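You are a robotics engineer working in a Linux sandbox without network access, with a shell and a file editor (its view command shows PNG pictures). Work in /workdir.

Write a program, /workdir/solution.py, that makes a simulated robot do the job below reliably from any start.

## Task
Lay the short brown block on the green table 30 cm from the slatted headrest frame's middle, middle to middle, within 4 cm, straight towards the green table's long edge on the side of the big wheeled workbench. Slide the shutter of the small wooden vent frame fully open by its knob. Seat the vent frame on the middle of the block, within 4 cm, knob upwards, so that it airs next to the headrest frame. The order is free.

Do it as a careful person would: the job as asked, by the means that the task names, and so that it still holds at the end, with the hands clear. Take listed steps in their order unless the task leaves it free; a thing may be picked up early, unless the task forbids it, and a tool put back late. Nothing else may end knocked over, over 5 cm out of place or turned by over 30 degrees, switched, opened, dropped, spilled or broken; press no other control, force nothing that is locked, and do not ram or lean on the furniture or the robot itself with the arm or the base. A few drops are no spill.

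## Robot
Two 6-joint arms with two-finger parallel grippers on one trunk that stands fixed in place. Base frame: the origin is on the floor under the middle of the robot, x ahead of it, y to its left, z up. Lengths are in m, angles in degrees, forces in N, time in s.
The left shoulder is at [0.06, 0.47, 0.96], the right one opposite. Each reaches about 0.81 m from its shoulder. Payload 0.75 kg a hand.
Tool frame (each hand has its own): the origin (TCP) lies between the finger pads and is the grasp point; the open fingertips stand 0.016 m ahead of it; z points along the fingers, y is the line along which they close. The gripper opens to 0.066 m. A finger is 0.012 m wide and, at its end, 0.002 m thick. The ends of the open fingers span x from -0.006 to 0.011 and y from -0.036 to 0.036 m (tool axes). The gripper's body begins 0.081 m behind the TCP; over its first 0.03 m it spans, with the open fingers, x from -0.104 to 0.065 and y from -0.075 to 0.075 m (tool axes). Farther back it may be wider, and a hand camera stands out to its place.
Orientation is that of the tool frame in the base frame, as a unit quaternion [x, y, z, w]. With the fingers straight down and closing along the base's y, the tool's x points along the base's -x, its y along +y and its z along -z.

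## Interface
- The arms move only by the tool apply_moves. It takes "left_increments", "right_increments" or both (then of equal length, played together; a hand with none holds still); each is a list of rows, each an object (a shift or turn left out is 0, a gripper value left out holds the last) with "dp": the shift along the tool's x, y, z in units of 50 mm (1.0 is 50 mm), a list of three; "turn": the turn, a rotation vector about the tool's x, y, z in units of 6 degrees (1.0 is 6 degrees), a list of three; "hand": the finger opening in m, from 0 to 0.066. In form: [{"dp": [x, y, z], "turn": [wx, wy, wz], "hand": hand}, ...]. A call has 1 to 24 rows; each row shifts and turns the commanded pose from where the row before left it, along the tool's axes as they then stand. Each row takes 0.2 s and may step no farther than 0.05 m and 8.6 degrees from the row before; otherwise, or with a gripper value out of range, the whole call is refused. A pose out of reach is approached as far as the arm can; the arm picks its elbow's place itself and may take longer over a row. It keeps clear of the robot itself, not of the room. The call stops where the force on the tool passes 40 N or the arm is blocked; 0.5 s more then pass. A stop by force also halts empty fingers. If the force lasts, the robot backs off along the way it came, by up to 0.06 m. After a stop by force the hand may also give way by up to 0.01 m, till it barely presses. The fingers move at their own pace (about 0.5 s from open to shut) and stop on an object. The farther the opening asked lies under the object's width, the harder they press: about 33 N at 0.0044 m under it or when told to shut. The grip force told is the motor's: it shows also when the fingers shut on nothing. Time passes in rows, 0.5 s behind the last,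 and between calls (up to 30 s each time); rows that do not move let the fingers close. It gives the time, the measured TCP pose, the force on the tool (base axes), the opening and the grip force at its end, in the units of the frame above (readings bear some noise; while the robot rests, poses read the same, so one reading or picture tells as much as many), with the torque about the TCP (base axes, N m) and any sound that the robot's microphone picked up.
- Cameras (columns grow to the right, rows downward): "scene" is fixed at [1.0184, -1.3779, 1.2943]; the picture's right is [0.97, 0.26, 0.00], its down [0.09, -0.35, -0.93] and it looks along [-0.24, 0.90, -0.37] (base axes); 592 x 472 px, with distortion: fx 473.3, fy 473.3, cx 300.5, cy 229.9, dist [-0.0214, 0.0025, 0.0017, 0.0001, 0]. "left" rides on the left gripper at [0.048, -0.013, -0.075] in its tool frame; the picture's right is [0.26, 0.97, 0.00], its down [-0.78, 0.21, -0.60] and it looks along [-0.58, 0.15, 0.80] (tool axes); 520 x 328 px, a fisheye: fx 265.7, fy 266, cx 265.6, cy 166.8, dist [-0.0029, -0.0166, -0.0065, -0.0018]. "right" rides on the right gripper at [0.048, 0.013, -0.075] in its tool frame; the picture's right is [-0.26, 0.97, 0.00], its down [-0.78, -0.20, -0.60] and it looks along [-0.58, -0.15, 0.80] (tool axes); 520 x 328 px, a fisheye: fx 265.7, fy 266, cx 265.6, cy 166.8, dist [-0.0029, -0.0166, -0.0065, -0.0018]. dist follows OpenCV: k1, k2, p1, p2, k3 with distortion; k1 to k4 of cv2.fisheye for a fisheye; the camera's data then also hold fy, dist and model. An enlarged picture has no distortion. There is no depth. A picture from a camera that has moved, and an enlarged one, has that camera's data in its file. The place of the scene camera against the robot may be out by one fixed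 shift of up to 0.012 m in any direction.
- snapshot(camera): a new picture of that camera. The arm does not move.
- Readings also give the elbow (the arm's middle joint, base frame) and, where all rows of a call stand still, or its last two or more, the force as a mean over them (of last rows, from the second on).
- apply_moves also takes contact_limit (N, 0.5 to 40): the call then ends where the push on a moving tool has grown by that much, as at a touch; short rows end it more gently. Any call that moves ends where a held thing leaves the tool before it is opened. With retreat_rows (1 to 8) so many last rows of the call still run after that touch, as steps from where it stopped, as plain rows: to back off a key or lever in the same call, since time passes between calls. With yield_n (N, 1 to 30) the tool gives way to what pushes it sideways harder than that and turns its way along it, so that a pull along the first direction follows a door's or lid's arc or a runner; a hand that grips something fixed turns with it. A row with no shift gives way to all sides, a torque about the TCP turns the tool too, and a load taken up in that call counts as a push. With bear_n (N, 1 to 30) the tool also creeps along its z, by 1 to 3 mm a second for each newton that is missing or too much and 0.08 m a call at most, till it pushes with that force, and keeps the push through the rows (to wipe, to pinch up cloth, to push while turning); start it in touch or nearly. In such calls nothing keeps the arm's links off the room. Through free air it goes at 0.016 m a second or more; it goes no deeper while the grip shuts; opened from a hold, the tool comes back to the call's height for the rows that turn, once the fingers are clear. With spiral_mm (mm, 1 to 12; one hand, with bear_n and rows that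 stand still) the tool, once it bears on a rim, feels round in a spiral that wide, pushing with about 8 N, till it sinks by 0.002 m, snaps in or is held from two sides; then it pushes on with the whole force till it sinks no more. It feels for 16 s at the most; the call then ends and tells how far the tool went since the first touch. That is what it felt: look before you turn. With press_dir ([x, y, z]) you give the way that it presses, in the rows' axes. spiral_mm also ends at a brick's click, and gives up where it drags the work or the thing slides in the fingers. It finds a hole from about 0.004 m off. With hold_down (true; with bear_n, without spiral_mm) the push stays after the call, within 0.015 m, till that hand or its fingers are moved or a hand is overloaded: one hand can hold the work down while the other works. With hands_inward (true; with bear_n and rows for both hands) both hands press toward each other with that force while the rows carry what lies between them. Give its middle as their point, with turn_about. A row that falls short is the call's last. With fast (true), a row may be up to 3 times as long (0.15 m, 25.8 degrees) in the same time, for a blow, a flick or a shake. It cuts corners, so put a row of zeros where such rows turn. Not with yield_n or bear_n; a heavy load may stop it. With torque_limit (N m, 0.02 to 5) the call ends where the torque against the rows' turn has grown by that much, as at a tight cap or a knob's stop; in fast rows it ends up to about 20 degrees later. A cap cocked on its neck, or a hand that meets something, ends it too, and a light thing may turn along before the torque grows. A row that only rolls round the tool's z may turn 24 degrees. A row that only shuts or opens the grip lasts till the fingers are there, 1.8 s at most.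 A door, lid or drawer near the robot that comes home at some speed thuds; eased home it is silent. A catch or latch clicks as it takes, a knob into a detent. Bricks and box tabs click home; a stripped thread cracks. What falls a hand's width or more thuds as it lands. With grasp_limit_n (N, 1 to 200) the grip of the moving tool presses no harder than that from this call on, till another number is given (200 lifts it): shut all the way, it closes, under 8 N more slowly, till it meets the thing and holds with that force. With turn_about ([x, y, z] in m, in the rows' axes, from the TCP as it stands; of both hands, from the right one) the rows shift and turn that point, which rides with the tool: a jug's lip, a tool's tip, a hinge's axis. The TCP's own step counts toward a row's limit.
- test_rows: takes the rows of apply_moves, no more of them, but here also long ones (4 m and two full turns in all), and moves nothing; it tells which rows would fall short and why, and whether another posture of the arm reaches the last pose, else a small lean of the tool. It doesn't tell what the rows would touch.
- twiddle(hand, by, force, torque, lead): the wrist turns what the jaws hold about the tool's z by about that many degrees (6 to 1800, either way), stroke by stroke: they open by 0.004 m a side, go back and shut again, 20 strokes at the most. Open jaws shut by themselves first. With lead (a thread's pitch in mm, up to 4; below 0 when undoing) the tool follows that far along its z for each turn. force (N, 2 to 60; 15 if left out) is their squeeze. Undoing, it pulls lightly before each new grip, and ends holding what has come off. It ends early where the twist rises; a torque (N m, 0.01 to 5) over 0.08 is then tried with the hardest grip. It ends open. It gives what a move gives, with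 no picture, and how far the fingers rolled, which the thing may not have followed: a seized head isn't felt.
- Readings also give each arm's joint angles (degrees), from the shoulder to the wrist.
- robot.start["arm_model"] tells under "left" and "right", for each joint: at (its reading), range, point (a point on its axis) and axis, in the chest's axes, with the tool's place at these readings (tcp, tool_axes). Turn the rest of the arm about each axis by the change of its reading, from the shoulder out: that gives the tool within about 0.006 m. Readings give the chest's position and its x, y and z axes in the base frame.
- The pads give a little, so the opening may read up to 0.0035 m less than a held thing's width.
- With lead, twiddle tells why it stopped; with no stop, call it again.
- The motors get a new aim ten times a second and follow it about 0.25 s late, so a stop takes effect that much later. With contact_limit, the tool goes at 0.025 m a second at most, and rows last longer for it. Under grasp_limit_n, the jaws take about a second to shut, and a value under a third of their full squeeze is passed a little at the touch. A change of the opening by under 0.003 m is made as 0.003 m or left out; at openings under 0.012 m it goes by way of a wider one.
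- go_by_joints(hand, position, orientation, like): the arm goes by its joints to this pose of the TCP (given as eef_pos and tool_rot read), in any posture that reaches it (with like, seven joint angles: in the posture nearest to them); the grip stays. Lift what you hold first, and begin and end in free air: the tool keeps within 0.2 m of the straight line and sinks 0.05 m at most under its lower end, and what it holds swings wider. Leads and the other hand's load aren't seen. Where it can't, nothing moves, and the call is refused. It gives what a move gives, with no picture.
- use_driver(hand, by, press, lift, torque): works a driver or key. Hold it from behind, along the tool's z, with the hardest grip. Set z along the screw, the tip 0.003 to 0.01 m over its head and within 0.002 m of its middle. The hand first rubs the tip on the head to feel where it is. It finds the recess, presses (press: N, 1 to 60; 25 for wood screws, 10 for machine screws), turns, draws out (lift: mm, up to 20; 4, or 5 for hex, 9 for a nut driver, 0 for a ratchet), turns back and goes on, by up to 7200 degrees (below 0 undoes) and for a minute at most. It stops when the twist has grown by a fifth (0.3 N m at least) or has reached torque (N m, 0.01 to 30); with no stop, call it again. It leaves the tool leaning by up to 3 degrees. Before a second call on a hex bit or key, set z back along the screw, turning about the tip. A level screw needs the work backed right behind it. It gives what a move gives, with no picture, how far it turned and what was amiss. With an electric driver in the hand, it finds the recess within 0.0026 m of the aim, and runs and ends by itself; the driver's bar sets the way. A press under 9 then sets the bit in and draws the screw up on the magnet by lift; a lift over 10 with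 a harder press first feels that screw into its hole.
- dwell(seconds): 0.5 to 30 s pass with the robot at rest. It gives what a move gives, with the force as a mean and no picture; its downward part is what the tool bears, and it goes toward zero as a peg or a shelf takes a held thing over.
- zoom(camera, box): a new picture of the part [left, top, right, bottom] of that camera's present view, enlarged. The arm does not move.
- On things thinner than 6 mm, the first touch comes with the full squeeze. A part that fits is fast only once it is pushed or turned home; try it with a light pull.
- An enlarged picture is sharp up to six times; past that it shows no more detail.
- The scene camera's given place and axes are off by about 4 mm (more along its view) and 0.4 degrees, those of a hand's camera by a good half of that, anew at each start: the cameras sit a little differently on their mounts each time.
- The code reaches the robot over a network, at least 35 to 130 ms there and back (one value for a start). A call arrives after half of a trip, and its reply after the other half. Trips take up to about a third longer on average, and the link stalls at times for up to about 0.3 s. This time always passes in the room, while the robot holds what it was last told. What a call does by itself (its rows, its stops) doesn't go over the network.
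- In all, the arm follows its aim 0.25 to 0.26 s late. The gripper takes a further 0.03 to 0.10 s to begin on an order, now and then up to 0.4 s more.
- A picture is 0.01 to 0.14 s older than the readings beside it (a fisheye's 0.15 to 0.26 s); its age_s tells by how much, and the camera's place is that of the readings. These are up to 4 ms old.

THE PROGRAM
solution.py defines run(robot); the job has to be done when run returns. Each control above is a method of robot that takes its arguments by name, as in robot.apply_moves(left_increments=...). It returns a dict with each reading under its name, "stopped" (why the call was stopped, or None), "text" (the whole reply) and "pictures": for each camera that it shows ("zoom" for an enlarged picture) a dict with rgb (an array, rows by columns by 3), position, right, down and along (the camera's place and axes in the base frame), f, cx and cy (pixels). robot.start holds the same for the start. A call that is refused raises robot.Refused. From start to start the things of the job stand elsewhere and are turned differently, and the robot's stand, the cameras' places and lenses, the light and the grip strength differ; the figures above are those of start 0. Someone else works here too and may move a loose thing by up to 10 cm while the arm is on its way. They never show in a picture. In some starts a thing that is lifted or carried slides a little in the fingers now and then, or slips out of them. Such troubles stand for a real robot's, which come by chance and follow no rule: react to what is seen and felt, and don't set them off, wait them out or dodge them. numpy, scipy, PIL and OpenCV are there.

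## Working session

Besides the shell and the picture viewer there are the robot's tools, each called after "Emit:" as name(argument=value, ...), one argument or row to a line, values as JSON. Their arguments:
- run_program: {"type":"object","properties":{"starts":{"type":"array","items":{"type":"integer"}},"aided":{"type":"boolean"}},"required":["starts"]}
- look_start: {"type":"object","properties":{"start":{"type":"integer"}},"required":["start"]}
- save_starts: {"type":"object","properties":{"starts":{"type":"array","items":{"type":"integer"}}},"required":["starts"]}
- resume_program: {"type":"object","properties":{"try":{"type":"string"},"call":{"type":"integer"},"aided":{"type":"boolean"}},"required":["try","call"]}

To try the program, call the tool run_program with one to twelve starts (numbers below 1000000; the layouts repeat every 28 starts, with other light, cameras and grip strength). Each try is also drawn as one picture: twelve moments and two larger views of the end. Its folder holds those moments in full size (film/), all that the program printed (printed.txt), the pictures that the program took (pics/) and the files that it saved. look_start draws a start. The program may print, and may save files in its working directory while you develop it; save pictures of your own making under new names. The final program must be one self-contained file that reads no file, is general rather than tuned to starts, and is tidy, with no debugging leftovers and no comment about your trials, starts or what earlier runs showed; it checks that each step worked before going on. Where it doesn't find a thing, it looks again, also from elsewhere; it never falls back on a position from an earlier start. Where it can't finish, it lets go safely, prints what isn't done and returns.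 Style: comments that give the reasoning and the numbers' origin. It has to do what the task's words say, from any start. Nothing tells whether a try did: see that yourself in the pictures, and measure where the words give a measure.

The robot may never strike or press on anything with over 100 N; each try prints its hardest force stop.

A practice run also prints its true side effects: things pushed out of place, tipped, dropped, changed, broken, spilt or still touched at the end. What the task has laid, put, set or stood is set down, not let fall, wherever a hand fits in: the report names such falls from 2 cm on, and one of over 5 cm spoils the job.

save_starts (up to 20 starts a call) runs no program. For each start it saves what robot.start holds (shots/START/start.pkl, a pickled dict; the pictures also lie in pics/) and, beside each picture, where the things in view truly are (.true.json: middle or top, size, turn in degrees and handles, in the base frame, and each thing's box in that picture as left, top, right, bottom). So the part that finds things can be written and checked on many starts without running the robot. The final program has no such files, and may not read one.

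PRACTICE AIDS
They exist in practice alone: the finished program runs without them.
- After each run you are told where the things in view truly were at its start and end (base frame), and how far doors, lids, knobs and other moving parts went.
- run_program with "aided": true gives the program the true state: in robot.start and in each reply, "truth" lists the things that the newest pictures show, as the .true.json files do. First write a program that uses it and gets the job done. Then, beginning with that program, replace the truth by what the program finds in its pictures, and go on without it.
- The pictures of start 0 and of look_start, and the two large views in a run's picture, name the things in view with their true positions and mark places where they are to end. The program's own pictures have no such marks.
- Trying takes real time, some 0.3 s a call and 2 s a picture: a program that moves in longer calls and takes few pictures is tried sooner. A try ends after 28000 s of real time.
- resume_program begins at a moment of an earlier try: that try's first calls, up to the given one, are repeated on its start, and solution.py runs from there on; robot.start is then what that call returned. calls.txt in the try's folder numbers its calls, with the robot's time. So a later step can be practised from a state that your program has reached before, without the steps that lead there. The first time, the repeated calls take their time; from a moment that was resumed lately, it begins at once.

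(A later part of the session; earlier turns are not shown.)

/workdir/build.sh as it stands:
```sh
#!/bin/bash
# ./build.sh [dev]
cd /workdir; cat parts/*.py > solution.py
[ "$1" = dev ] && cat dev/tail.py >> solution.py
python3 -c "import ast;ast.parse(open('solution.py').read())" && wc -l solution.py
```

```bash
cd /workdir; ls runs/026_start311/pics | head -100; for s in 313 316 318; do echo == $s; cat runs/026_start$s/calls.txt | awk '{printf "%s:%s:%s ", $1,$2,substr($4,1,2)}'; echo; done
```

```text
000_left.json
000_left.png
000_right.json
000_right.png
000_scene.json
000_scene.png
004_scene.json
004_scene.png
005_zoom.json
005_zoom.png
006_scene.json
006_scene.png
007_zoom.json
007_zoom.png
008_scene.json
008_scene.png
009_zoom.json
009_zoom.png
010_scene.json
010_scene.png
012_left.json
012_left.png
016_right.json
016_right.png
018_zoom.json
018_zoom.png
019_zoom.json
019_zoom.png
021_zoom.json
021_zoom.png
024_right.json
024_right.png
026_right.json
026_right.png
028_right.json
028_right.png
030_right.json
030_right.png
045_zoom.json
045_zoom.png
047_zoom.json
047_zoom.png
048_zoom.json
048_zoom.png
051_right.json
051_right.png
053_right.json
053_right.png
056_right.json
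056_right.png
059_right.json
059_right.png
063_right.json
063_right.png
067_right.json
067_right.png
070_right.json
070_right.png
085_zoom.json
085_zoom.png
086_zoom.json
086_zoom.png
087_zoom.json
087_zoom.png
089_left.json
089_left.png
092_left.json
092_left.png
094_left.json
094_left.png
096_left.json
096_left.png
116_zoom.json
116_zoom.png
117_zoom.json
117_zoom.png
118_zoom.json
118_zoom.png
120_right.json
120_right.png
122_right.json
122_right.png
125_right.json
125_right.png
127_right.json
127_right.png
138_zoom.json
138_zoom.png
139_zoom.json
139_zoom.png
140_zoom.json
140_zoom.png
142_right.json
142_right.png
144_right.json
144_right.png
147_right.json
147_right.png
149_right.json
149_right.png
== 313
1:2.9:ap 2:5.8:ap 3:5.9:sn 4:6.7:zo 5:7.3:sn 6:9.4:zo 7:11.0:sn 8:12.1:zo 9:12.5:sn 10:15.6:ap 11:15.7:sn 12:18.7:ap 13:21.3:ap 14:21.3:sn 15:24.2:ap 16:24.2:zo 17:24.6:zo 18:24.7:zo 19:30.2:ap 20:30.3:sn 21:31.9:ap 22:32.0:sn 23:33.2:ap 24:33.2:sn 25:34.2:ap 26:34.3:sn 27:36.1:ap 28:37.5:ap 29:38.6:ap 30:38.7:sn 31:39.9:ap 32:40.9:ap 33:43.2:ap 34:43.3:sn 35:45.7:ap 36:45.7:sn 37:46.9:ap 38:48.1:ap 39:48.2:sn 40:49.6:ap 41:50.7:ap 42:51.9:ap 43:52.9:ap 44:54.3:ap 45:55.3:ap 46:56.8:ap 47:58.6:ap 48:64.2:ap 49:64.3:zo 50:64.5:zo 51:64.6:zo 52:68.0:ap 53:68.1:sn 54:69.5:ap 55:69.6:sn 56:70.8:ap 57:70.9:sn 58:72.0:ap 59:72.0:sn 60:73.5:ap 61:75.2:ap 62:76.6:ap 63:77.5:ap 64:78.5:ap 65:79.5:ap 66:80.5:ap 67:81.4:ap 68:85.5:ap 69:86.5:ap 70:87.5:ap 71:88.7:ap 72:90.0:ap 73:91.8:ap 74:93.3:ap 75:97.5:ap 76:97.5:zo 77:97.9:zo 78:98.0:zo 79:103.2:ap 80:103.3:sn 81:104.7:ap 82:104.8:sn 83:106.0:ap 84:106.0:sn 85:107.1:ap 86:107.2:sn 87:108.6:ap 88:110.3:ap 89:112.1:ap 90:113.7:ap 91:113.7:sn 92:115.0:ap 93:115.0:zo 94:117.2:ap 95:118.2:ap 96:119.7:ap 97:121.5:ap 98:126.1:ap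 99:126.1:zo 100:126.4:zo 101:126.6:zo 102:131.3:ap 103:131.4:sn 104:132.8:ap 105:132.9:sn 106:134.1:ap 107:134.2:sn 108:135.3:ap 109:135.3:sn 110:136.8:ap 111:138.3:ap 112:139.7:ap 113:141.3:ap 114:141.3:sn 115:142.5:ap 116:142.6:zo 117:145.0:ap 118:145.1:sn 119:145.2:zo 120:147.6:ap 121:147.7:sn 122:147.8:zo 123:149.8:ap 124:149.9:sn 125:150.0:zo 126:151.2:ap 127:152.6:ap 128:153.5:ap 129:154.5:ap 130:155.4:ap 131:157.0:ap 132:158.6:ap 133:160.1:ap 134:164.1:ap 135:164.2:zo 136:164.4:zo 137:164.6:zo 
== 316
1:3.3:ap 2:5.9:ap 3:6.0:sn 4:7.0:zo 5:7.7:sn 6:9.3:zo 7:10.8:sn 8:12.1:zo 9:12.6:sn 10:16.8:ap 11:16.9:sn 12:20.8:ap 13:23.0:ap 14:23.1:sn 15:25.4:ap 16:25.4:zo 17:25.9:zo 18:26.0:zo 19:31.0:ap 20:31.1:sn 21:32.6:ap 22:32.7:sn 23:33.9:ap 24:34.0:sn 25:35.1:ap 26:35.2:sn 27:37.0:ap 28:38.4:ap 29:39.6:ap 30:39.7:sn 31:41.1:ap 32:43.5:ap 33:43.6:sn 34:44.8:ap 35:46.0:ap 36:46.1:sn 37:47.4:ap 38:48.5:ap 39:49.5:ap 40:50.5:ap 41:51.5:ap 42:52.5:ap 43:53.7:ap 44:55.3:ap 45:56.9:ap 46:60.5:ap 47:60.6:zo 48:60.9:zo 49:61.1:zo 50:65.8:ap 51:65.8:sn 52:67.3:ap 53:67.4:sn 54:68.7:ap 55:68.8:sn 56:69.9:ap 57:70.0:sn 58:71.4:ap 59:73.2:ap 60:74.6:ap 61:75.6:ap 62:76.6:ap 63:77.6:ap 64:78.6:ap 65:79.6:ap 66:83.6:ap 67:84.6:ap 68:85.9:ap 69:87.5:ap 70:89.5:ap 71:91.3:ap 72:96.5:ap 73:96.6:zo 74:96.7:zo 75:96.9:zo 76:102.3:ap 77:102.4:sn 78:103.9:ap 79:104.0:sn 80:105.3:ap 81:105.4:sn 82:106.4:ap 83:106.5:sn 84:108.0:ap 85:109.8:ap 86:111.2:ap 87:112.4:ap 88:112.5:sn 89:112.7:zo 90:115.3:ap 91:116.3:ap 92:117.9:ap 93:119.7:ap 94:124.3:ap 95:124.4:zo 96:124.6:zo 97:124.8:zo 98:129.2:ap 99:129.3:sn 100:130.8:ap 101:130.9:sn 102:132.1:ap 103:132.2:sn 104:133.3:ap 105:133.4:sn 106:134.9:ap 107:136.7:ap 108:138.1:ap 109:139.1:ap 110:140.1:ap 111:141.1:ap 112:142.1:ap 113:143.1:ap 114:144.3:ap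 115:145.2:ap 116:146.3:ap 117:147.5:ap 118:148.9:ap 119:150.5:ap 120:152.1:ap 121:156.5:ap 122:156.6:zo 123:156.8:zo 124:156.9:zo 125:162.3:ap 126:162.4:sn 127:163.9:ap 128:164.0:sn 129:165.3:ap 130:165.4:sn 131:166.6:ap 132:166.6:sn 133:168.1:ap 134:169.9:ap 135:171.5:ap 136:172.7:ap 137:172.8:sn 138:173.9:ap 139:174.9:ap 140:175.0:zo 141:177.4:ap 142:178.4:ap 143:180.0:ap 144:181.8:ap 145:186.6:ap 146:186.7:zo 147:187.0:zo 148:188.0:zo 149:193.1:ap 150:193.2:sn 151:194.7:ap 152:194.8:sn 153:196.0:ap 154:196.1:sn 155:197.2:ap 156:197.3:sn 157:198.7:ap 158:200.5:ap 159:201.9:ap 160:203.5:ap 161:203.6:sn 162:204.9:ap 163:204.9:zo 164:207.6:ap 165:207.7:sn 166:207.8:zo 167:210.3:ap 168:210.4:sn 169:210.6:zo 170:213.0:ap 171:213.1:sn 172:213.2:zo 173:215.3:ap 174:215.4:sn 175:215.5:zo 176:216.7:ap 177:218.1:ap 178:219.1:ap 179:220.1:ap 180:221.1:ap 181:222.5:ap 182:224.1:ap 183:225.7:ap 184:228.3:ap 185:228.3:zo 186:228.5:zo 187:228.6:zo 
== 318
1:3.1:ap 2:5.6:ap 3:5.7:sn 4:6.7:zo 5:7.2:sn 6:9.2:zo 7:10.7:sn 8:12.1:zo 9:12.6:sn 10:16.2:ap 11:16.3:sn 12:19.3:ap 13:21.5:ap 14:21.6:sn 15:23.8:ap 16:23.9:zo 17:24.2:zo 18:24.4:zo 19:30.1:ap 20:30.1:sn 21:31.8:ap 22:31.8:sn 23:33.1:ap 24:33.1:sn 25:34.1:ap 26:34.2:sn 27:35.8:ap 28:37.6:ap 29:38.6:ap 30:39.5:ap 31:40.5:ap 32:41.5:ap 33:45.7:ap 34:46.8:ap 35:48.4:ap 36:50.0:ap 37:53.2:ap 38:53.2:zo 39:53.6:zo 40:53.8:zo 41:60.1:ap 42:60.2:sn 43:61.6:ap 44:61.7:sn 45:62.9:ap 46:62.9:sn 47:64.0:ap 48:64.0:sn 49:64.1:sn 50:64.2:sn 51:64.3:sn 52:64.5:sn 53:66.3:ap 54:67.7:ap 55:68.8:ap 56:68.9:sn 57:70.1:ap 58:73.3:ap 59:73.3:sn 60:76.6:ap 61:76.6:sn 62:78.0:ap 63:78.1:sn 64:79.3:ap 65:80.5:ap 66:81.4:ap 67:82.4:ap 68:83.4:ap 69:84.3:ap 70:85.5:ap 71:87.3:ap 72:88.9:ap 73:90.7:ap 74:94.4:ap 75:94.5:zo 76:94.8:zo 77:94.9:zo 78:98.5:ap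 79:98.6:sn 80:100.0:ap 81:100.1:sn 82:101.3:ap 83:101.4:sn 84:102.5:ap 85:102.5:sn 86:103.9:ap 87:105.7:ap 88:107.1:ap 89:108.0:ap 90:109.0:ap 91:110.0:ap 92:111.0:ap 93:111.9:ap 94:115.9:ap 95:116.9:ap 96:117.8:ap 97:118.8:ap 98:120.1:ap 99:121.5:ap 100:123.0:ap 101:124.6:ap 102:128.2:ap 103:128.2:zo 104:128.6:zo 105:128.7:zo 106:134.3:ap 107:134.4:sn 108:135.8:ap 109:135.9:sn 110:137.1:ap 111:137.2:sn 112:138.3:ap 113:138.3:sn 114:139.8:ap 115:141.6:ap 116:142.9:ap 117:144.1:ap 118:144.2:sn 119:145.4:ap 120:146.4:ap 121:146.4:zo 122:148.5:ap 123:149.5:ap 124:151.1:ap 125:152.9:ap 126:157.6:ap 127:157.7:zo 128:158.1:zo 129:158.2:zo 130:162.0:ap 131:162.1:sn 132:163.5:ap 133:163.6:sn 134:164.8:ap 135:164.9:sn 136:166.8:ap 137:166.8:sn 138:169.2:ap 139:171.0:ap 140:172.8:ap 141:173.7:ap 142:174.7:ap 143:175.7:ap 144:176.8:ap 145:177.9:ap 146:179.1:ap 147:180.1:ap 148:181.0:ap 149:182.2:ap 150:183.6:ap 151:185.2:ap 152:186.7:ap 153:190.9:ap 154:191.0:zo 155:191.2:zo 156:191.4:zo 157:196.8:ap 158:196.8:sn 159:198.3:ap 160:198.3:sn 161:199.6:ap 162:199.6:sn 163:200.7:ap 164:200.7:sn 165:202.2:ap 166:203.9:ap 167:205.3:ap 168:206.5:ap 169:206.6:sn 170:207.8:ap 171:208.7:ap 172:208.8:zo 173:210.8:ap 174:211.7:ap 175:213.3:ap 176:214.9:ap 177:219.4:ap 178:219.5:zo 179:219.8:zo 180:219.9:zo 181:223.9:ap 182:224.0:sn 183:225.4:ap 184:225.5:sn 185:226.7:ap 186:226.8:sn 187:228.5:ap 188:228.6:sn 189:230.7:ap 190:232.5:ap 191:233.8:ap 192:234.8:ap 193:235.8:ap 194:236.8:ap 195:237.7:ap 196:238.7:ap 197:239.9:ap 198:240.8:ap 199:241.8:ap 200:243.0:ap 201:244.3:ap 202:245.9:ap 203:247.5:ap 204:251.7:ap 205:251.7:zo 206:252.0:zo 207:252.1:zo 208:257.0:ap 209:257.1:sn 210:258.7:ap 211:258.8:sn 212:260.0:ap 213:260.1:sn 214:261.1:ap 215:261.2:sn 216:262.6:ap 217:264.4:ap 218:265.7:ap 219:267.3:ap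 220:267.4:sn 221:268.6:ap 222:268.7:zo 223:271.3:ap 224:271.3:sn 225:271.4:zo 226:273.9:ap 227:273.9:sn 228:274.0:zo 229:275.2:ap 230:275.3:sn 231:275.4:zo 232:276.6:ap 233:278.0:ap 234:278.9:ap 235:279.9:ap 236:280.9:ap 237:281.9:ap 238:283.2:ap 239:284.8:ap 240:286.6:ap 241:291.1:ap 242:291.2:zo 243:291.5:zo 244:291.6:zo 
```

```bash
cd /workdir; ./build.sh; md5sum solution.py
```

```text
1486 solution.py
01fe8ba1ab2a9ccd65004f2f12fca916  solution.py
```

Emit:
run_program(
  starts=[320,321,322,323,324,325,326,327,328,329,330,331],
)

```text
start 320: the program ran to its end; ended at 215 s after 170 calls; force stops 0; side effects: none; picture: runs/028_start320/film.png
truly, at the start (base frame, m): seasoned sample middle [0.624, -0.155, 0.712], turned 172.0 degrees; green steel table top [0.874, -0.225, 0.7], turned -180.0 degrees; second vent shutter middle [0.431, 0.139, 0.719], slid to 0.0 (shut 0.0, open 0.115); sliding vent middle [0.378, 0.162, 0.714], turned 157.0 degrees; cabin headrest middle [0.526, -0.394, 0.722], turned -180.0 degrees
truly, at the end (base frame, m): seasoned sample middle [0.529, -0.087, 0.712], turned -172.0 degrees; green steel table top [0.874, -0.225, 0.7], turned -180.0 degrees; second vent shutter middle [0.474, -0.093, 0.744], slid to 0.1128 (shut 0.0, open 0.115); sliding vent middle [0.529, -0.085, 0.739], turned -172.0 degrees
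truly, parts that move: second vent shutter slides from 0 (shut) to 115 (open) mm: 0 at the start, 0 to 115 on the way, 112.8 at the end
Carrying the block with the right hand.
Opening the shutter with the left hand.
Carrying the vent with the left hand.
Trouble: the vent slipped out of the fingers.
Opening the shutter with the left hand.
Carrying the vent with the right hand.
The job is done.

start 321: the program ran to its end; ended at 138 s after 117 calls; force stops 0; side effects: none; picture: runs/028_start321/film.png
truly, at the start (base frame, m): seasoned sample middle [0.561, -0.148, 0.712], turned 70.0 degrees; green steel table top [0.874, -0.225, 0.7], turned 180.0 degrees; second vent shutter middle [0.432, 0.061, 0.719], slid to 0.0 (shut 0.0, open 0.115); sliding vent middle [0.382, 0.091, 0.714], turned 150.0 degrees; cabin headrest middle [0.467, -0.489, 0.722], turned 180.0 degrees
truly, at the end (base frame, m): seasoned sample middle [0.465, -0.193, 0.712], turned 101.0 degrees; green steel table top [0.874, -0.225, 0.7], turned 180.0 degrees; second vent shutter middle [0.458, -0.132, 0.744], slid to 0.115 (shut 0.0, open 0.115); sliding vent middle [0.469, -0.188, 0.739], turned 101.0 degrees
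truly, parts that move: second vent shutter slides from 0 (shut) to 115 (open) mm: 0 at the start, 0 to 115 on the way, 115 at the end
Carrying the block with the right hand.
Opening the shutter with the left hand.
Carrying the vent with the right hand.
The job is done.

start 322: the program ran to its end; ended at 183 s after 146 calls; force stops 0; side effects: none; picture: runs/028_start322/film.png
truly, at the start (base frame, m): seasoned sample middle [0.544, -0.009, 0.712], turned -9.0 degrees; green steel table top [0.874, -0.225, 0.7], turned 180.0 degrees; second vent shutter middle [0.556, 0.196, 0.719], slid to 0.0 (shut 0.0, open 0.115); sliding vent middle [0.503, 0.173, 0.714], turned -157.0 degrees; cabin headrest middle [0.517, -0.4, 0.722], turned 180.0 degrees
truly, at the end (base frame, m): seasoned sample middle [0.518, -0.097, 0.712], turned 20.0 degrees; green steel table top [0.874, -0.225, 0.7], turned 180.0 degrees; second vent shutter middle [0.473, -0.086, 0.744], slid to 0.115 (shut 0.0, open 0.115); sliding vent middle [0.529, -0.096, 0.739], turned 170.0 degrees
truly, parts that move: second vent shutter slides from 0 (shut) to 115 (open) mm: 0 at the start, 0 to 115 on the way, 115 at the end
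Dragging the block with the right hand.
Carrying the block with the right hand.
Opening the shutter with the left hand.
Trouble: the vent is not where it was seen.
Opening the shutter with the left hand.
Carrying the vent with the left hand.
The job is done.

start 323: the program ran to its end; ended at 220 s after 174 calls; force stops 0; side effects: none; picture: runs/028_start323/film.png
truly, at the start (base frame, m): seasoned sample middle [0.568, 0.134, 0.712], turned 133.0 degrees; green steel table top [0.625, 0.374, 0.7], turned -90.0 degrees; second vent shutter middle [0.262, -0.062, 0.719], slid to 0.0 (shut 0.0, open 0.115); sliding vent middle [0.308, -0.097, 0.714], turned -37.0 degrees
truly, at the end (base frame, m): seasoned sample middle [0.581, -0.081, 0.712], turned 58.0 degrees; green steel table top [0.625, 0.374, 0.7], turned -90.0 degrees; second vent shutter middle [0.571, -0.131, 0.744], slid to 0.1128 (shut 0.0, open 0.115); sliding vent middle [0.587, -0.078, 0.739], turned -107.0 degrees
truly, parts that move: second vent shutter slides from 0 (shut) to 115 (open) mm: 0 at the start, 0 to 115 on the way, 112.8 at the end
Carrying the block with the left hand.
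Carrying the block with the right hand.
Dragging the vent with the right hand.
Opening the shutter with the right hand.
Carrying the vent with the right hand.
The job is done.

start 324: the program ran to its end; ended at 166 s after 139 calls; force stops 0; side effects: none; picture: runs/028_start324/film.png
truly, at the start (base frame, m): seasoned sample middle [0.624, -0.174, 0.712], turned 141.0 degrees; green steel table top [0.874, -0.225, 0.7], turned 180.0 degrees; second vent shutter middle [0.46, 0.044, 0.719], slid to 0.0 (shut 0.0, open 0.115); sliding vent middle [0.41, 0.073, 0.714], turned 150.0 degrees; cabin headrest middle [0.521, -0.51, 0.722], turned 180.0 degrees
truly, at the end (base frame, m): seasoned sample middle [0.523, -0.212, 0.712], turned 155.0 degrees; green steel table top [0.874, -0.225, 0.7], turned 180.0 degrees; second vent shutter middle [0.477, -0.19, 0.744], slid to 0.115 (shut 0.0, open 0.115); sliding vent middle [0.529, -0.214, 0.739], turned 155.0 degrees
truly, parts that move: second vent shutter slides from 0 (shut) to 115 (open) mm: 0 at the start, 0 to 115 on the way, 115 at the end
Dragging the block with the right hand.
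Carrying the block with the right hand.
Opening the shutter with the left hand.
Carrying the vent with the right hand.
The job is done.

start 325: the program ran to its end; ended at 156 s after 131 calls; force stops 0; side effects: none; picture: runs/028_start325/film.png
truly, at the start (base frame, m): seasoned sample middle [0.528, -0.085, 0.712], turned 33.0 degrees; green steel table top [0.874, -0.175, 0.7], turned 180.0 degrees; second vent shutter middle [0.443, 0.163, 0.719], slid to 0.0 (shut 0.0, open 0.115); sliding vent middle [0.392, 0.191, 0.714], turned 151.0 degrees; cabin headrest middle [0.397, -0.349, 0.722], turned 180.0 degrees
truly, at the end (base frame, m): seasoned sample middle [0.401, -0.049, 0.712], turned 3.0 degrees; green steel table top [0.874, -0.175, 0.7], turned 180.0 degrees; second vent shutter middle [0.362, -0.053, 0.744], slid to 0.115 (shut 0.0, open 0.115); sliding vent middle [0.419, -0.05, 0.739], turned -177.0 degrees
truly, parts that move: second vent shutter slides from 0 (shut) to 115 (open) mm: 0 at the start, 0 to 115 on the way, 115 at the end
Carrying the block with the right hand.
Trouble: the block is not where it was seen.
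Carrying the block with the right hand.
Opening the shutter with the left hand.
Carrying the vent with the left hand.
The job is done.

start 326: the program ran to its end; ended at 156 s after 135 calls; force stops 0; side effects: none; picture: runs/028_start326/film.png
truly, at the start (base frame, m): seasoned sample middle [0.588, -0.035, 0.712], turned -85.0 degrees; green steel table top [0.874, -0.225, 0.7], turned -180.0 degrees; second vent shutter middle [0.458, 0.226, 0.719], slid to 0.0 (shut 0.0, open 0.115); sliding vent middle [0.4, 0.226, 0.714], turned -180.0 degrees; cabin headrest middle [0.465, -0.323, 0.722], turned -180.0 degrees
truly, at the end (base frame, m): seasoned sample middle [0.465, -0.02, 0.712], turned -129.0 degrees; green steel table top [0.874, -0.225, 0.7], turned -180.0 degrees; second vent shutter middle [0.41, -0.055, 0.744], slid to 0.115 (shut 0.0, open 0.115); sliding vent middle [0.456, -0.021, 0.739], turned -144.0 degrees
truly, parts that move: second vent shutter slides from 0 (shut) to 115 (open) mm: 0 at the start, 0 to 115 on the way, 115 at the end
Dragging the block with the right hand.
Carrying the block with the right hand.
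Opening the shutter with the left hand.
Carrying the vent with the left hand.
The job is done.

start 327: the program ran to its end; ended at 176 s after 131 calls; force stops 0; side effects: none; picture: runs/028_start327/film.png
truly, at the start (base frame, m): seasoned sample middle [0.395, -0.491, 0.712], turned 139.0 degrees; second vent shutter middle [0.42, -0.137, 0.719], slid to 0.0 (shut 0.0, open 0.115); sliding vent middle [0.367, -0.162, 0.714], turned -155.0 degrees
truly, at the end (base frame, m): seasoned sample middle [0.255, -0.516, 0.712], turned 154.0 degrees; green steel table top [0.495, -0.742, 0.7], turned 135.0 degrees; second vent shutter middle [0.3, -0.549, 0.744], slid to 0.115 (shut 0.0, open 0.115); sliding vent middle [0.258, -0.511, 0.739], turned -42.0 degrees
truly, parts that move: second vent shutter slides from 0 (shut) to 115 (open) mm: 0 at the start, 0 to 115 on the way, 115 at the end
Carrying the block with the right hand.
Opening the shutter with the right hand.
Carrying the vent with the right hand.
Trouble: the vent is not where it was seen.
Carrying the vent with the right hand.
The job is done.

start 328: the program ran to its end; ended at 177 s after 142 calls; force stops 0; side effects: none; picture: runs/028_start328/film.png
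truly, at the start (base frame, m): seasoned sample middle [0.587, 0.147, 0.712], turned -93.0 degrees; green steel table top [0.874, -0.225, 0.7], turned -180.0 degrees; second vent shutter middle [0.458, 0.238, 0.719], slid to 0.0 (shut 0.0, open 0.115); sliding vent middle [0.4, 0.238, 0.714], turned -180.0 degrees; cabin headrest middle [0.555, -0.277, 0.722], turned -180.0 degrees
truly, at the end (base frame, m): seasoned sample middle [0.561, 0.021, 0.712], turned -123.0 degrees; green steel table top [0.874, -0.225, 0.7], turned -180.0 degrees; second vent shutter middle [0.571, 0.069, 0.744], slid to 0.115 (shut 0.0, open 0.115); sliding vent middle [0.568, 0.012, 0.739], turned 87.0 degrees
truly, parts that move: second vent shutter slides from 0 (shut) to 115 (open) mm: 0 at the start, 0 to 115 on the way, 115 at the end
Dragging the block with the left hand.
Carrying the block with the right hand.
Opening the shutter with the left hand.
Carrying the vent with the left hand.
The job is done.

start 329: the program ran to its end; ended at 84 s after 60 calls; force stops 0; side effects: none; picture: runs/028_start329/film.png
truly, at the start (base frame, m): seasoned sample middle [0.61, -0.066, 0.712], turned 128.0 degrees; green steel table top [0.924, -0.225, 0.7], turned 180.0 degrees; second vent shutter middle [0.508, 0.223, 0.719], slid to 0.0 (shut 0.0, open 0.115); sliding vent middle [0.45, 0.223, 0.714], turned 180.0 degrees; cabin headrest middle [0.514, -0.277, 0.722], turned 180.0 degrees
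truly, at the end (base frame, m): seasoned sample middle [0.709, -0.058, 0.712], turned 123.0 degrees; green steel table top [0.924, -0.225, 0.7], turned 180.0 degrees; second vent shutter middle [0.376, 0.218, 0.719], slid to 0.115 (shut 0.0, open 0.115); sliding vent middle [0.433, 0.218, 0.714], turned 180.0 degrees
truly, parts that move: second vent shutter slides from 0 (shut) to 115 (open) mm: 0 at the start, 0 to 115 on the way, 115 at the end
Dragging the block with the right hand.
Trouble: the block is not where it was seen.
Opening the shutter with the left hand.
Trouble: no way of going on is within reach.
Not done: lay the block, seat the vent.

start 330: the program ran to its end; ended at 172 s after 136 calls; force stops 0; side effects: none; picture: runs/028_start330/film.png
truly, at the start (base frame, m): seasoned sample middle [0.615, -0.222, 0.712], turned 132.0 degrees; green steel table top [0.874, -0.225, 0.7], turned -180.0 degrees; second vent shutter middle [0.465, 0.045, 0.719], slid to 0.0 (shut 0.0, open 0.115); sliding vent middle [0.411, 0.023, 0.714], turned -158.0 degrees; cabin headrest middle [0.488, -0.596, 0.722], turned -180.0 degrees
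truly, at the end (base frame, m): seasoned sample middle [0.491, -0.293, 0.712], turned 164.0 degrees; green steel table top [0.874, -0.225, 0.7], turned -180.0 degrees; second vent shutter middle [0.438, -0.278, 0.744], slid to 0.115 (shut 0.0, open 0.115); sliding vent middle [0.493, -0.294, 0.739], turned 163.0 degrees
truly, parts that move: second vent shutter slides from 0 (shut) to 115 (open) mm: 0 at the start, 0 to 115 on the way, 115 at the end
Dragging the block with the right hand.
Carrying the block with the right hand.
Opening the shutter with the left hand.
Carrying the vent with the right hand.
The job is done.

start 331: the program ran to its end; ended at 263 s after 211 calls; force stops 0; side effects: none; picture: runs/028_start331/film.png
truly, at the start (base frame, m): seasoned sample middle [0.528, -0.039, 0.712], turned 52.0 degrees; green steel table top [0.924, -0.225, 0.7], turned 180.0 degrees; second vent shutter middle [0.567, 0.176, 0.719], slid to 0.0 (shut 0.0, open 0.115); sliding vent middle [0.509, 0.179, 0.714], turned 178.0 degrees
truly, at the end (base frame, m): seasoned sample middle [0.549, -0.121, 0.712], turned 7.0 degrees; second vent shutter middle [0.494, -0.128, 0.744], slid to 0.115 (shut 0.0, open 0.115); sliding vent middle [0.55, -0.121, 0.739], turned -173.0 degrees
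truly, parts that move: second vent shutter slides from 0 (shut) to 115 (open) mm: 0 at the start, 0 to 115 on the way, 115 at the end
Carrying the block with the right hand.
Opening the shutter with the left hand.
Carrying the vent with the left hand.
Opening the shutter with the left hand.
Carrying the vent with the right hand.
Trouble: the vent slipped out of the fingers.
Carrying the vent with the right hand.
Trouble: the vent slipped out of the fingers.
Carrying the vent with the right hand.
The job is done.
```

View /workdir/runs/028_start329/film.png

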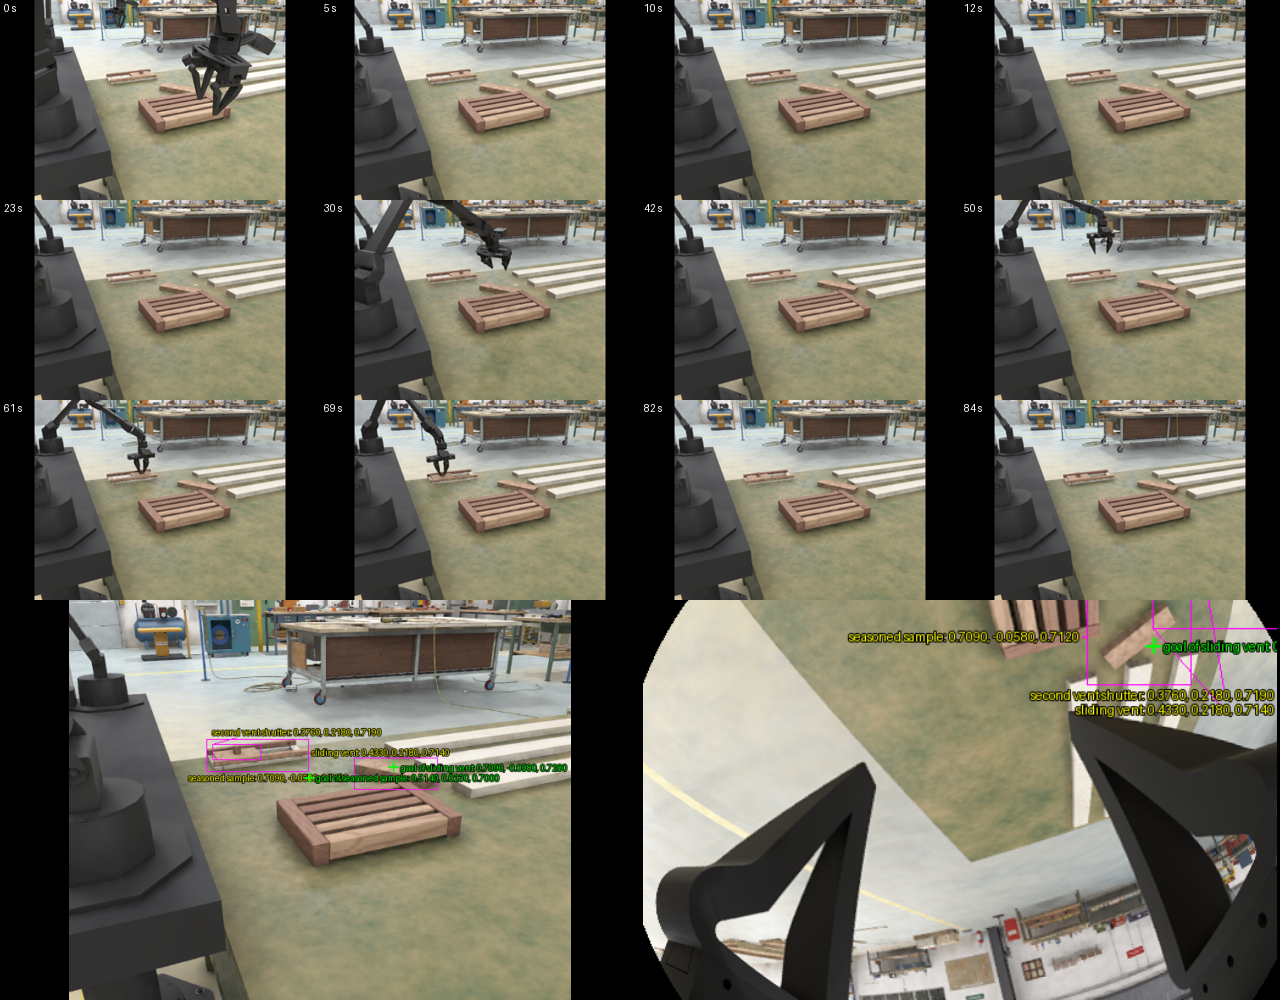

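```bash
cd /workdir; md5sum solution.py; cat parts/40_sight.py; cat parts/25_scene.py
```

```text
01fe8ba1ab2a9ccd65004f2f12fca916  solution.py


# ---------------------------------------------------------- finding things

GOOD = 0.75     # the least quality of a fit that is believed
LEVEL = 3.5     # degrees: a vent that leans on the block does so by 5.5 at least
NAMES = ("headrest", "vent", "block")   # large to small, so that none is taken for part of another
SLIDES = np.linspace(0, TRAVEL, 6)


def all_yaws(name):
    return np.arange(0, 360 if name == "vent" else 180, 9)


def examine(view, guess, reach, yaws, slides, others, pivot=None, lean=0.5):
    """The best fit of a thing near the guess. Each 45 degrees of yaw get a try."""
    best = Thing(guess.name, guess.pose, guess.slide)
    for some in np.array_split(yaws, int(np.ptp(yaws) // 45) + 1):
        for rough in islice(rough_matches(view, guess, reach, some, slides, others), 1):
            thing = fit(view, rough, rough.pose.pos if pivot is None else pivot, lean, 0.01, others)
            best = max(best, thing, key=lambda t: t.quality)
    return best


def examine_near(view, expected, reach, others, pivot=None, lean=0.5):
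    """The best fit of a thing that lies about as expected."""
    thing = fit(view, expected, expected.pose.pos if pivot is None else pivot, lean, 0.01, others)
    if thing.support > 0.9 and thing.shown > 0.12:
        return thing
    yaws = expected.pose.yaw + np.arange(-20, 21, 5)
    slides = SLIDES if expected.name == "vent" else [0.0]
    other = examine(view, expected, reach, yaws, slides, others, pivot, lean)
    return other if other.quality > thing.quality + 0.05 and other.support > thing.support else thing


def floor_of(thing):
    """The height that a thing rests on: the table's or, for a vent that lies level and high enough, the block's."""
    seated = thing.pose.tilt < LEVEL and thing.pose.pos[2] > (TABLE_Z + BLOCK_TOP) / 2
    return BLOCK_TOP if thing.name == "vent" and seated else TABLE_Z


def hovering(thing):
    """How far a thing seems to lie above that. A fit that is right has it within 5 mm."""
    leans = thing.name == "vent" and thing.pose.tilt > LEVEL
    return (thing.corners()[:, 2].min() if leans else thing.pose.pos[2]) - floor_of(thing)


def lowered(thing, by, eye):
    """Lower along the line of sight, which a picture tells far better than the distance."""
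    ray = thing.pose.pos - eye
    return thing.at(thing.pose.shifted(-by * ray / ray[2]))


def at_rest(thing, eye):
    """The thing put on its floor. That is about twice as good a guide to its distance as its size is."""
    thing = lowered(thing, 2 / 3 * hovering(thing), eye)
    if thing.name == "vent" and thing.pose.tilt > LEVEL:
        return thing
    return thing.at(lying(thing.pose.pos, thing.pose.yaw, floor_of(thing)))


def examine_anyhow(view, expected, others, pivot=None, lean=0.5):
    """As examine_near, but a vent may have slipped or tipped. It lies on the table or the block,
    or leans on the block's 25 mm by up to 20 degrees sideways and 10 lengthwise."""
    eye, first = view.camera.pos, examine_near(view, expected, 0.12, others, pivot, lean)
    # Seated, it shows less of its outline against the table, so a poorer fit will do there.
    stays = expected.pose.pos[2] == BLOCK_TOP and apart(first.pose.pos, expected.pose.pos) < 0.015
    if expected.name != "vent" or (first.support > (0.7 if stays else 0.85) and abs(hovering(first)) < 0.006):
        return first
    midway = expected.at(lying(expected.pose.pos, expected.pose.yaw, (TABLE_Z + BLOCK_TOP) / 2))
    rough = rough_matches(view, midway, 0.1, expected.pose.yaw + np.arange(-30, 31, 5), [expected.slide], others)
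    ways, fits = [(0, 0, BLOCK_TOP), *product((-7, 0, 7), (-18, -9, 0, 9, 18), [TABLE_Z])], [first]
    for guess, (pitch, roll, floor) in product([midway, *islice(rough, 1)], ways):
        thing = guess.at(guess.pose * Pose(rot=turn("yx", [pitch, roll])))
        thing = lowered(thing, thing.corners()[:, 2].min() - floor, eye)
        for _ in range(2):
            thing = lowered(thing, hovering(thing), eye)
            thing = fit(view, thing, thing.pose.pos, 4.0, 0.01, others)
        fits.append(thing)

    def credit(thing):
        """Of fits that suit the picture alike, the likeliest neither hovers nor is sunk in another thing."""
        sunk = clearance(obstacles_of(others), thing.pose([[0, 0, 0.006]])).min() < 0
        return thing.quality - abs(hovering(thing)) / 0.05 - 0.3 * sunk

    return max(fits, key=credit)


def bears_out(seen, expected):
    """A glimpse is enough for a thing that shows just where it should be."""
    return seen.quality > GOOD or (seen.support > 0.65 and seen.shown > 0.25
                                   and apart(seen.pose.pos, expected.pose.pos) < 0.015)


def convincing(seen):
    """A hand's camera close to a thing may see one end alone; so little has to fit all the better."""
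    return seen.shown > 0.12 and seen.support > (GOOD if seen.shown > 0.25 else 0.9)


class Sight:
    """Keeps track of the things, with the scene camera and at need with a hand's."""

    def __init__(self, robot, arms):
        self.robot, self.arms = robot, arms
        self.things, self.boards = {}, None
        self.height_error = 0.0     # of the scene camera
        self.whole = View(robot.start["pictures"]["scene"])

    @property
    def chest(self):
        return Thing("chest", Pose(np.mean([arm.offset for arm in self.arms], 0) * [1, 1, 0]))

    def others(self, name):
        return [self.chest] + [thing for thing in self.things.values() if thing.name != name]

    def scene_view(self, picture):
        view = View(picture)
        view.camera = view.camera.shifted(-self.height_error * UP)
        return view

    def look_round(self):
        self.whole = self.scene_view(self.robot.snapshot(camera="scene")["pictures"]["scene"])

    def close_up(self, thing):
        """An enlarged scene picture of 0.46 m round a thing, or of the border next to it."""
        view = self.whole
        width = 0.46 * view.focal[0] / np.linalg.norm(thing.pose.pos - view.camera.pos)
        half = view.size / 2 * np.clip(width / view.size[0], 1 / 6, 1)
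        middle = np.clip(view.project(thing.pose.pos), half, view.size - half)
        box = [int(value) for value in (*(middle - half), *(middle + half))]
        return self.scene_view(self.robot.zoom(camera="scene", box=box)["pictures"]["zoom"])

    def scene_fit(self, name):
        """A thing by the scene camera: where it was expected, else anywhere in reach."""
        expected, others = self.things.get(name), self.others(name)
        if expected:
            thing = examine_anyhow(self.close_up(expected), expected, others)
            if bears_out(thing, expected):
                return thing
        # Shut, the vent looks much like an open one turned round: keep to the slide known.
        slides = [expected.slide if expected else 0.0]
        self.look_round()
        anywhere = Thing(name, lying((0.45, 0.0), 0.0))
        for guess in islice(rough_matches(self.whole, anywhere, 0.9, all_yaws(name), slides, others), 4):
            thing = examine(self.close_up(guess), guess, 0.08, all_yaws(name), slides, others)
            if thing.quality > GOOD:
                return thing
        return None

    def hover_over(self, place, arms):
        """Bring the camera of the handiest of the arms over a place. Returns that arm, or None."""
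        options = []
        for arm, tilt, height in product(arms, range(-40, 51, 10), (0.17, 0.24)):
            rot = hand_rot(bearing(place - SHOULDER[arm.side]), tilt)
            # The camera sees best what lies a little beyond the fingers' line.
            tool = Pose(place, rot) * Pose([0.08, 0, -height / np.cos(np.radians(tilt))])
            if clearance(obstacles_of([self.chest]), tool(HAND_POINTS)).min() > 0.04:
                options.append((arm.strain(tool) + abs(tilt) / 50 - height, arm, tool))
        cost, arm, tool = min(options, key=lambda option: option[0], default=(np.inf, None, None))
        if cost == np.inf:
            return None
        self.rest(but=arm)
        arm.swing(arm.joints_at(tool), OPEN)
        return arm

    def look_from_above(self, expected):
        """A thing by a hand's camera right above it, where the wrist's errors matter least."""
        arm = self.hover_over(expected.pose.pos, self.arms)
        if arm is None:
            return None
        view = arm.view()
        thing = examine_anyhow(view, expected, self.others(expected.name), arm.tool.pos, 2.0)
        return at_rest(thing, view.camera.pos) if thing.support > GOOD and thing.shown > 0.35 else None

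    def hand_fit(self, name):
        """A thing by a hand's camera: where it was expected, else all over the work area."""
        expected = self.things.get(name)
        thing = expected and self.look_from_above(expected)
        places = [expected.pose.pos] if expected else []
        places += [self.boards([x, y, 0]) for x in (-0.27, -0.12, -0.42) for y in (-0.3, 0.3, 0, -0.55, 0.55)]
        for place in places:
            arm = None if thing else self.hover_over(place, self.arms)
            if arm:
                guess = examine(arm.view(), Thing(name, lying(place, 0.0)), 0.24, all_yaws(name),
                                [expected.slide if expected else 0.0], self.others(name), arm.tool.pos, 3.0)
                if guess.support > GOOD and guess.shown > 0.25:
                    thing = self.look_from_above(guess.at(lying(guess.pose.pos, guess.pose.yaw)))
        return thing

    def rest(self, but=None):
        for arm in self.arms:
            if arm is not but:
                arm.go_to_rest()

    def first_look(self):
        """Find what the scene camera shows. All of it lies on the table, which tells
        how far that camera's height is out."""
        for name in NAMES:
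            thing = self.scene_fit(name)
            if thing:
                self.things[name] = thing
        error = np.median([thing.pose.pos[2] - TABLE_Z for thing in self.things.values()] or [0.0])
        self.height_error += error
        self.look_round()
        self.things = {name: at_rest(thing.at(thing.pose.shifted(-error * UP)), self.whole.camera.pos)
                       for name, thing in self.things.items()}
        self.boards = find_boards(self.whole)

    def align_arms(self):
        """Let each hand look at the thing nearest to it, so that plans count with its errors."""
        for arm in self.arms:
            for thing in sorted(self.things.values(), key=lambda t: apart(t.pose.pos, SHOULDER[arm.side])):
                if self.hover_over(thing.pose.pos, [arm]) and self.meet(arm, thing, 0.045, 3.0):
                    break

    def survey(self):
        """Find all things anew, with the arms out of the way. Returns the names of those not found."""
        missing = []
        for name in NAMES:
            self.rest()
            if name == "block" and self.block_is_covered():
                self.was_moved(name, 0.15)
                continue
            thing = self.scene_fit(name)
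            thing = at_rest(thing, self.whole.camera.pos) if thing else self.hand_fit(name)
            if thing:
                self.things[name] = thing
            else:
                missing.append(name)
        return missing

    def block_is_covered(self):
        """The vent hides a block that it lies on, but by its height shows that it is there."""
        vent, block = self.things.get("vent"), self.things.get("block")
        return (vent and block and vent.pose.pos[2] > TABLE_Z
                and apart(vent.pose.pos, block.pose.pos) < 0.15)

    def was_moved(self, name, shown):
        """Whether the scene camera shows that share of a thing, and elsewhere than it was."""
        expected = self.things[name]
        seen = examine_near(self.close_up(expected), expected, 0.12, self.others(name))
        seen = at_rest(seen, self.whole.camera.pos)
        if seen.support < 0.85 or seen.shown < shown or apart(seen.pose.pos, expected.pose.pos) < 0.015:
            return False
        self.things[name] = seen
        return True

    def meet(self, arm, thing, limit, lean):
        """Look at a thing with the hand's camera and set the arm's frame by it.
        False if it isn't within `limit` of where it should be: then it was moved."""
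        seen = examine_near(arm.view(), thing, 0.05, self.others(thing.name), arm.tool.pos, lean)
        tool = thing.pose * seen.pose.inverse() * arm.tool
        twist = np.linalg.norm(arm.read.error_to(tool)[3:])
        # The readings are out by up to 8 degrees, so twice that is a false fit.
        if not convincing(seen) or np.linalg.norm(tool.pos - arm.tool.pos) > limit or twist > 15:
            return False
        thing.slide = seen.slide
        if thing.pose.tilt > LEVEL:     # the arm's frame is surer than a lean that was seen from afar
            thing.pose = seen.pose
            return True
        arm.learn(tool)
        for other in self.arms:     # the scene camera's error is common to both arms
            if not other.bias.any():
                other.offset = tool.pos - arm.read.pos
        return True


def find_boards(view):
    """The frame of the three white boards: the middle of their ends by the work
    area, and x along them and the table. None if they don't show. They are
    0.075 m wide, 0.163 m apart and far bluer than the top."""
    step, length = 0.008, 0.6
    points, rgb, clear = view.plan((0.45, 0.0), 1.0 + length, TABLE_Z + 0.028, step)
    blue = np.log(rgb[..., 2] + 10)
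    weight = clear.astype(np.float32)
    local_mean = cv2.GaussianBlur(blue * weight, (0, 0), 10) / (cv2.GaussianBlur(weight, (0, 0), 10) + 1e-3)
    pale = np.tanh((blue - local_mean) / 0.2) * weight
    stencil = view.plan((0.0, 0.0), length, 0.0, step)[0]
    places = points[len(stencil) // 2:, len(stencil) // 2:]

    def match(yaw):
        x, y, _ = np.moveaxis(stencil @ turn("z", yaw), -1, 0)
        tops = (np.abs(wrap(y, 0.163)) < 0.0375) & (np.abs(y) < 0.24)
        stripes = np.where(tops, 1.0, -0.7) * (np.abs(y) < 0.26)
        # The stripes must also end there: 0.1 m before them counts against.
        pattern = stripes * np.select([x < -0.1, x < 0, x < 0.54], [0, -1.5, 1], 0)
        score = cv2.matchTemplate(pale, (pattern / np.abs(pattern).sum()).astype(np.float32), cv2.TM_CCORR)
        # The other ends are 0.9 m farther off, out of the arms' reach.
        ends = places[:len(score), :len(score)]
        score[(ends - [0.45, 0, 0]) @ heading(yaw) < -0.25] = 0
        best = np.unravel_index(score.argmax(), score.shape)
        return float(score[best]), yaw, tuple(ends[best])

    score, yaw, middle = max(map(match, np.arange(0, 360, 6)))
    score, yaw, middle = max(map(match, yaw + np.arange(-4, 4.1, 0.5)))
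    return lying(middle, yaw) if score > 0.15 else None
```

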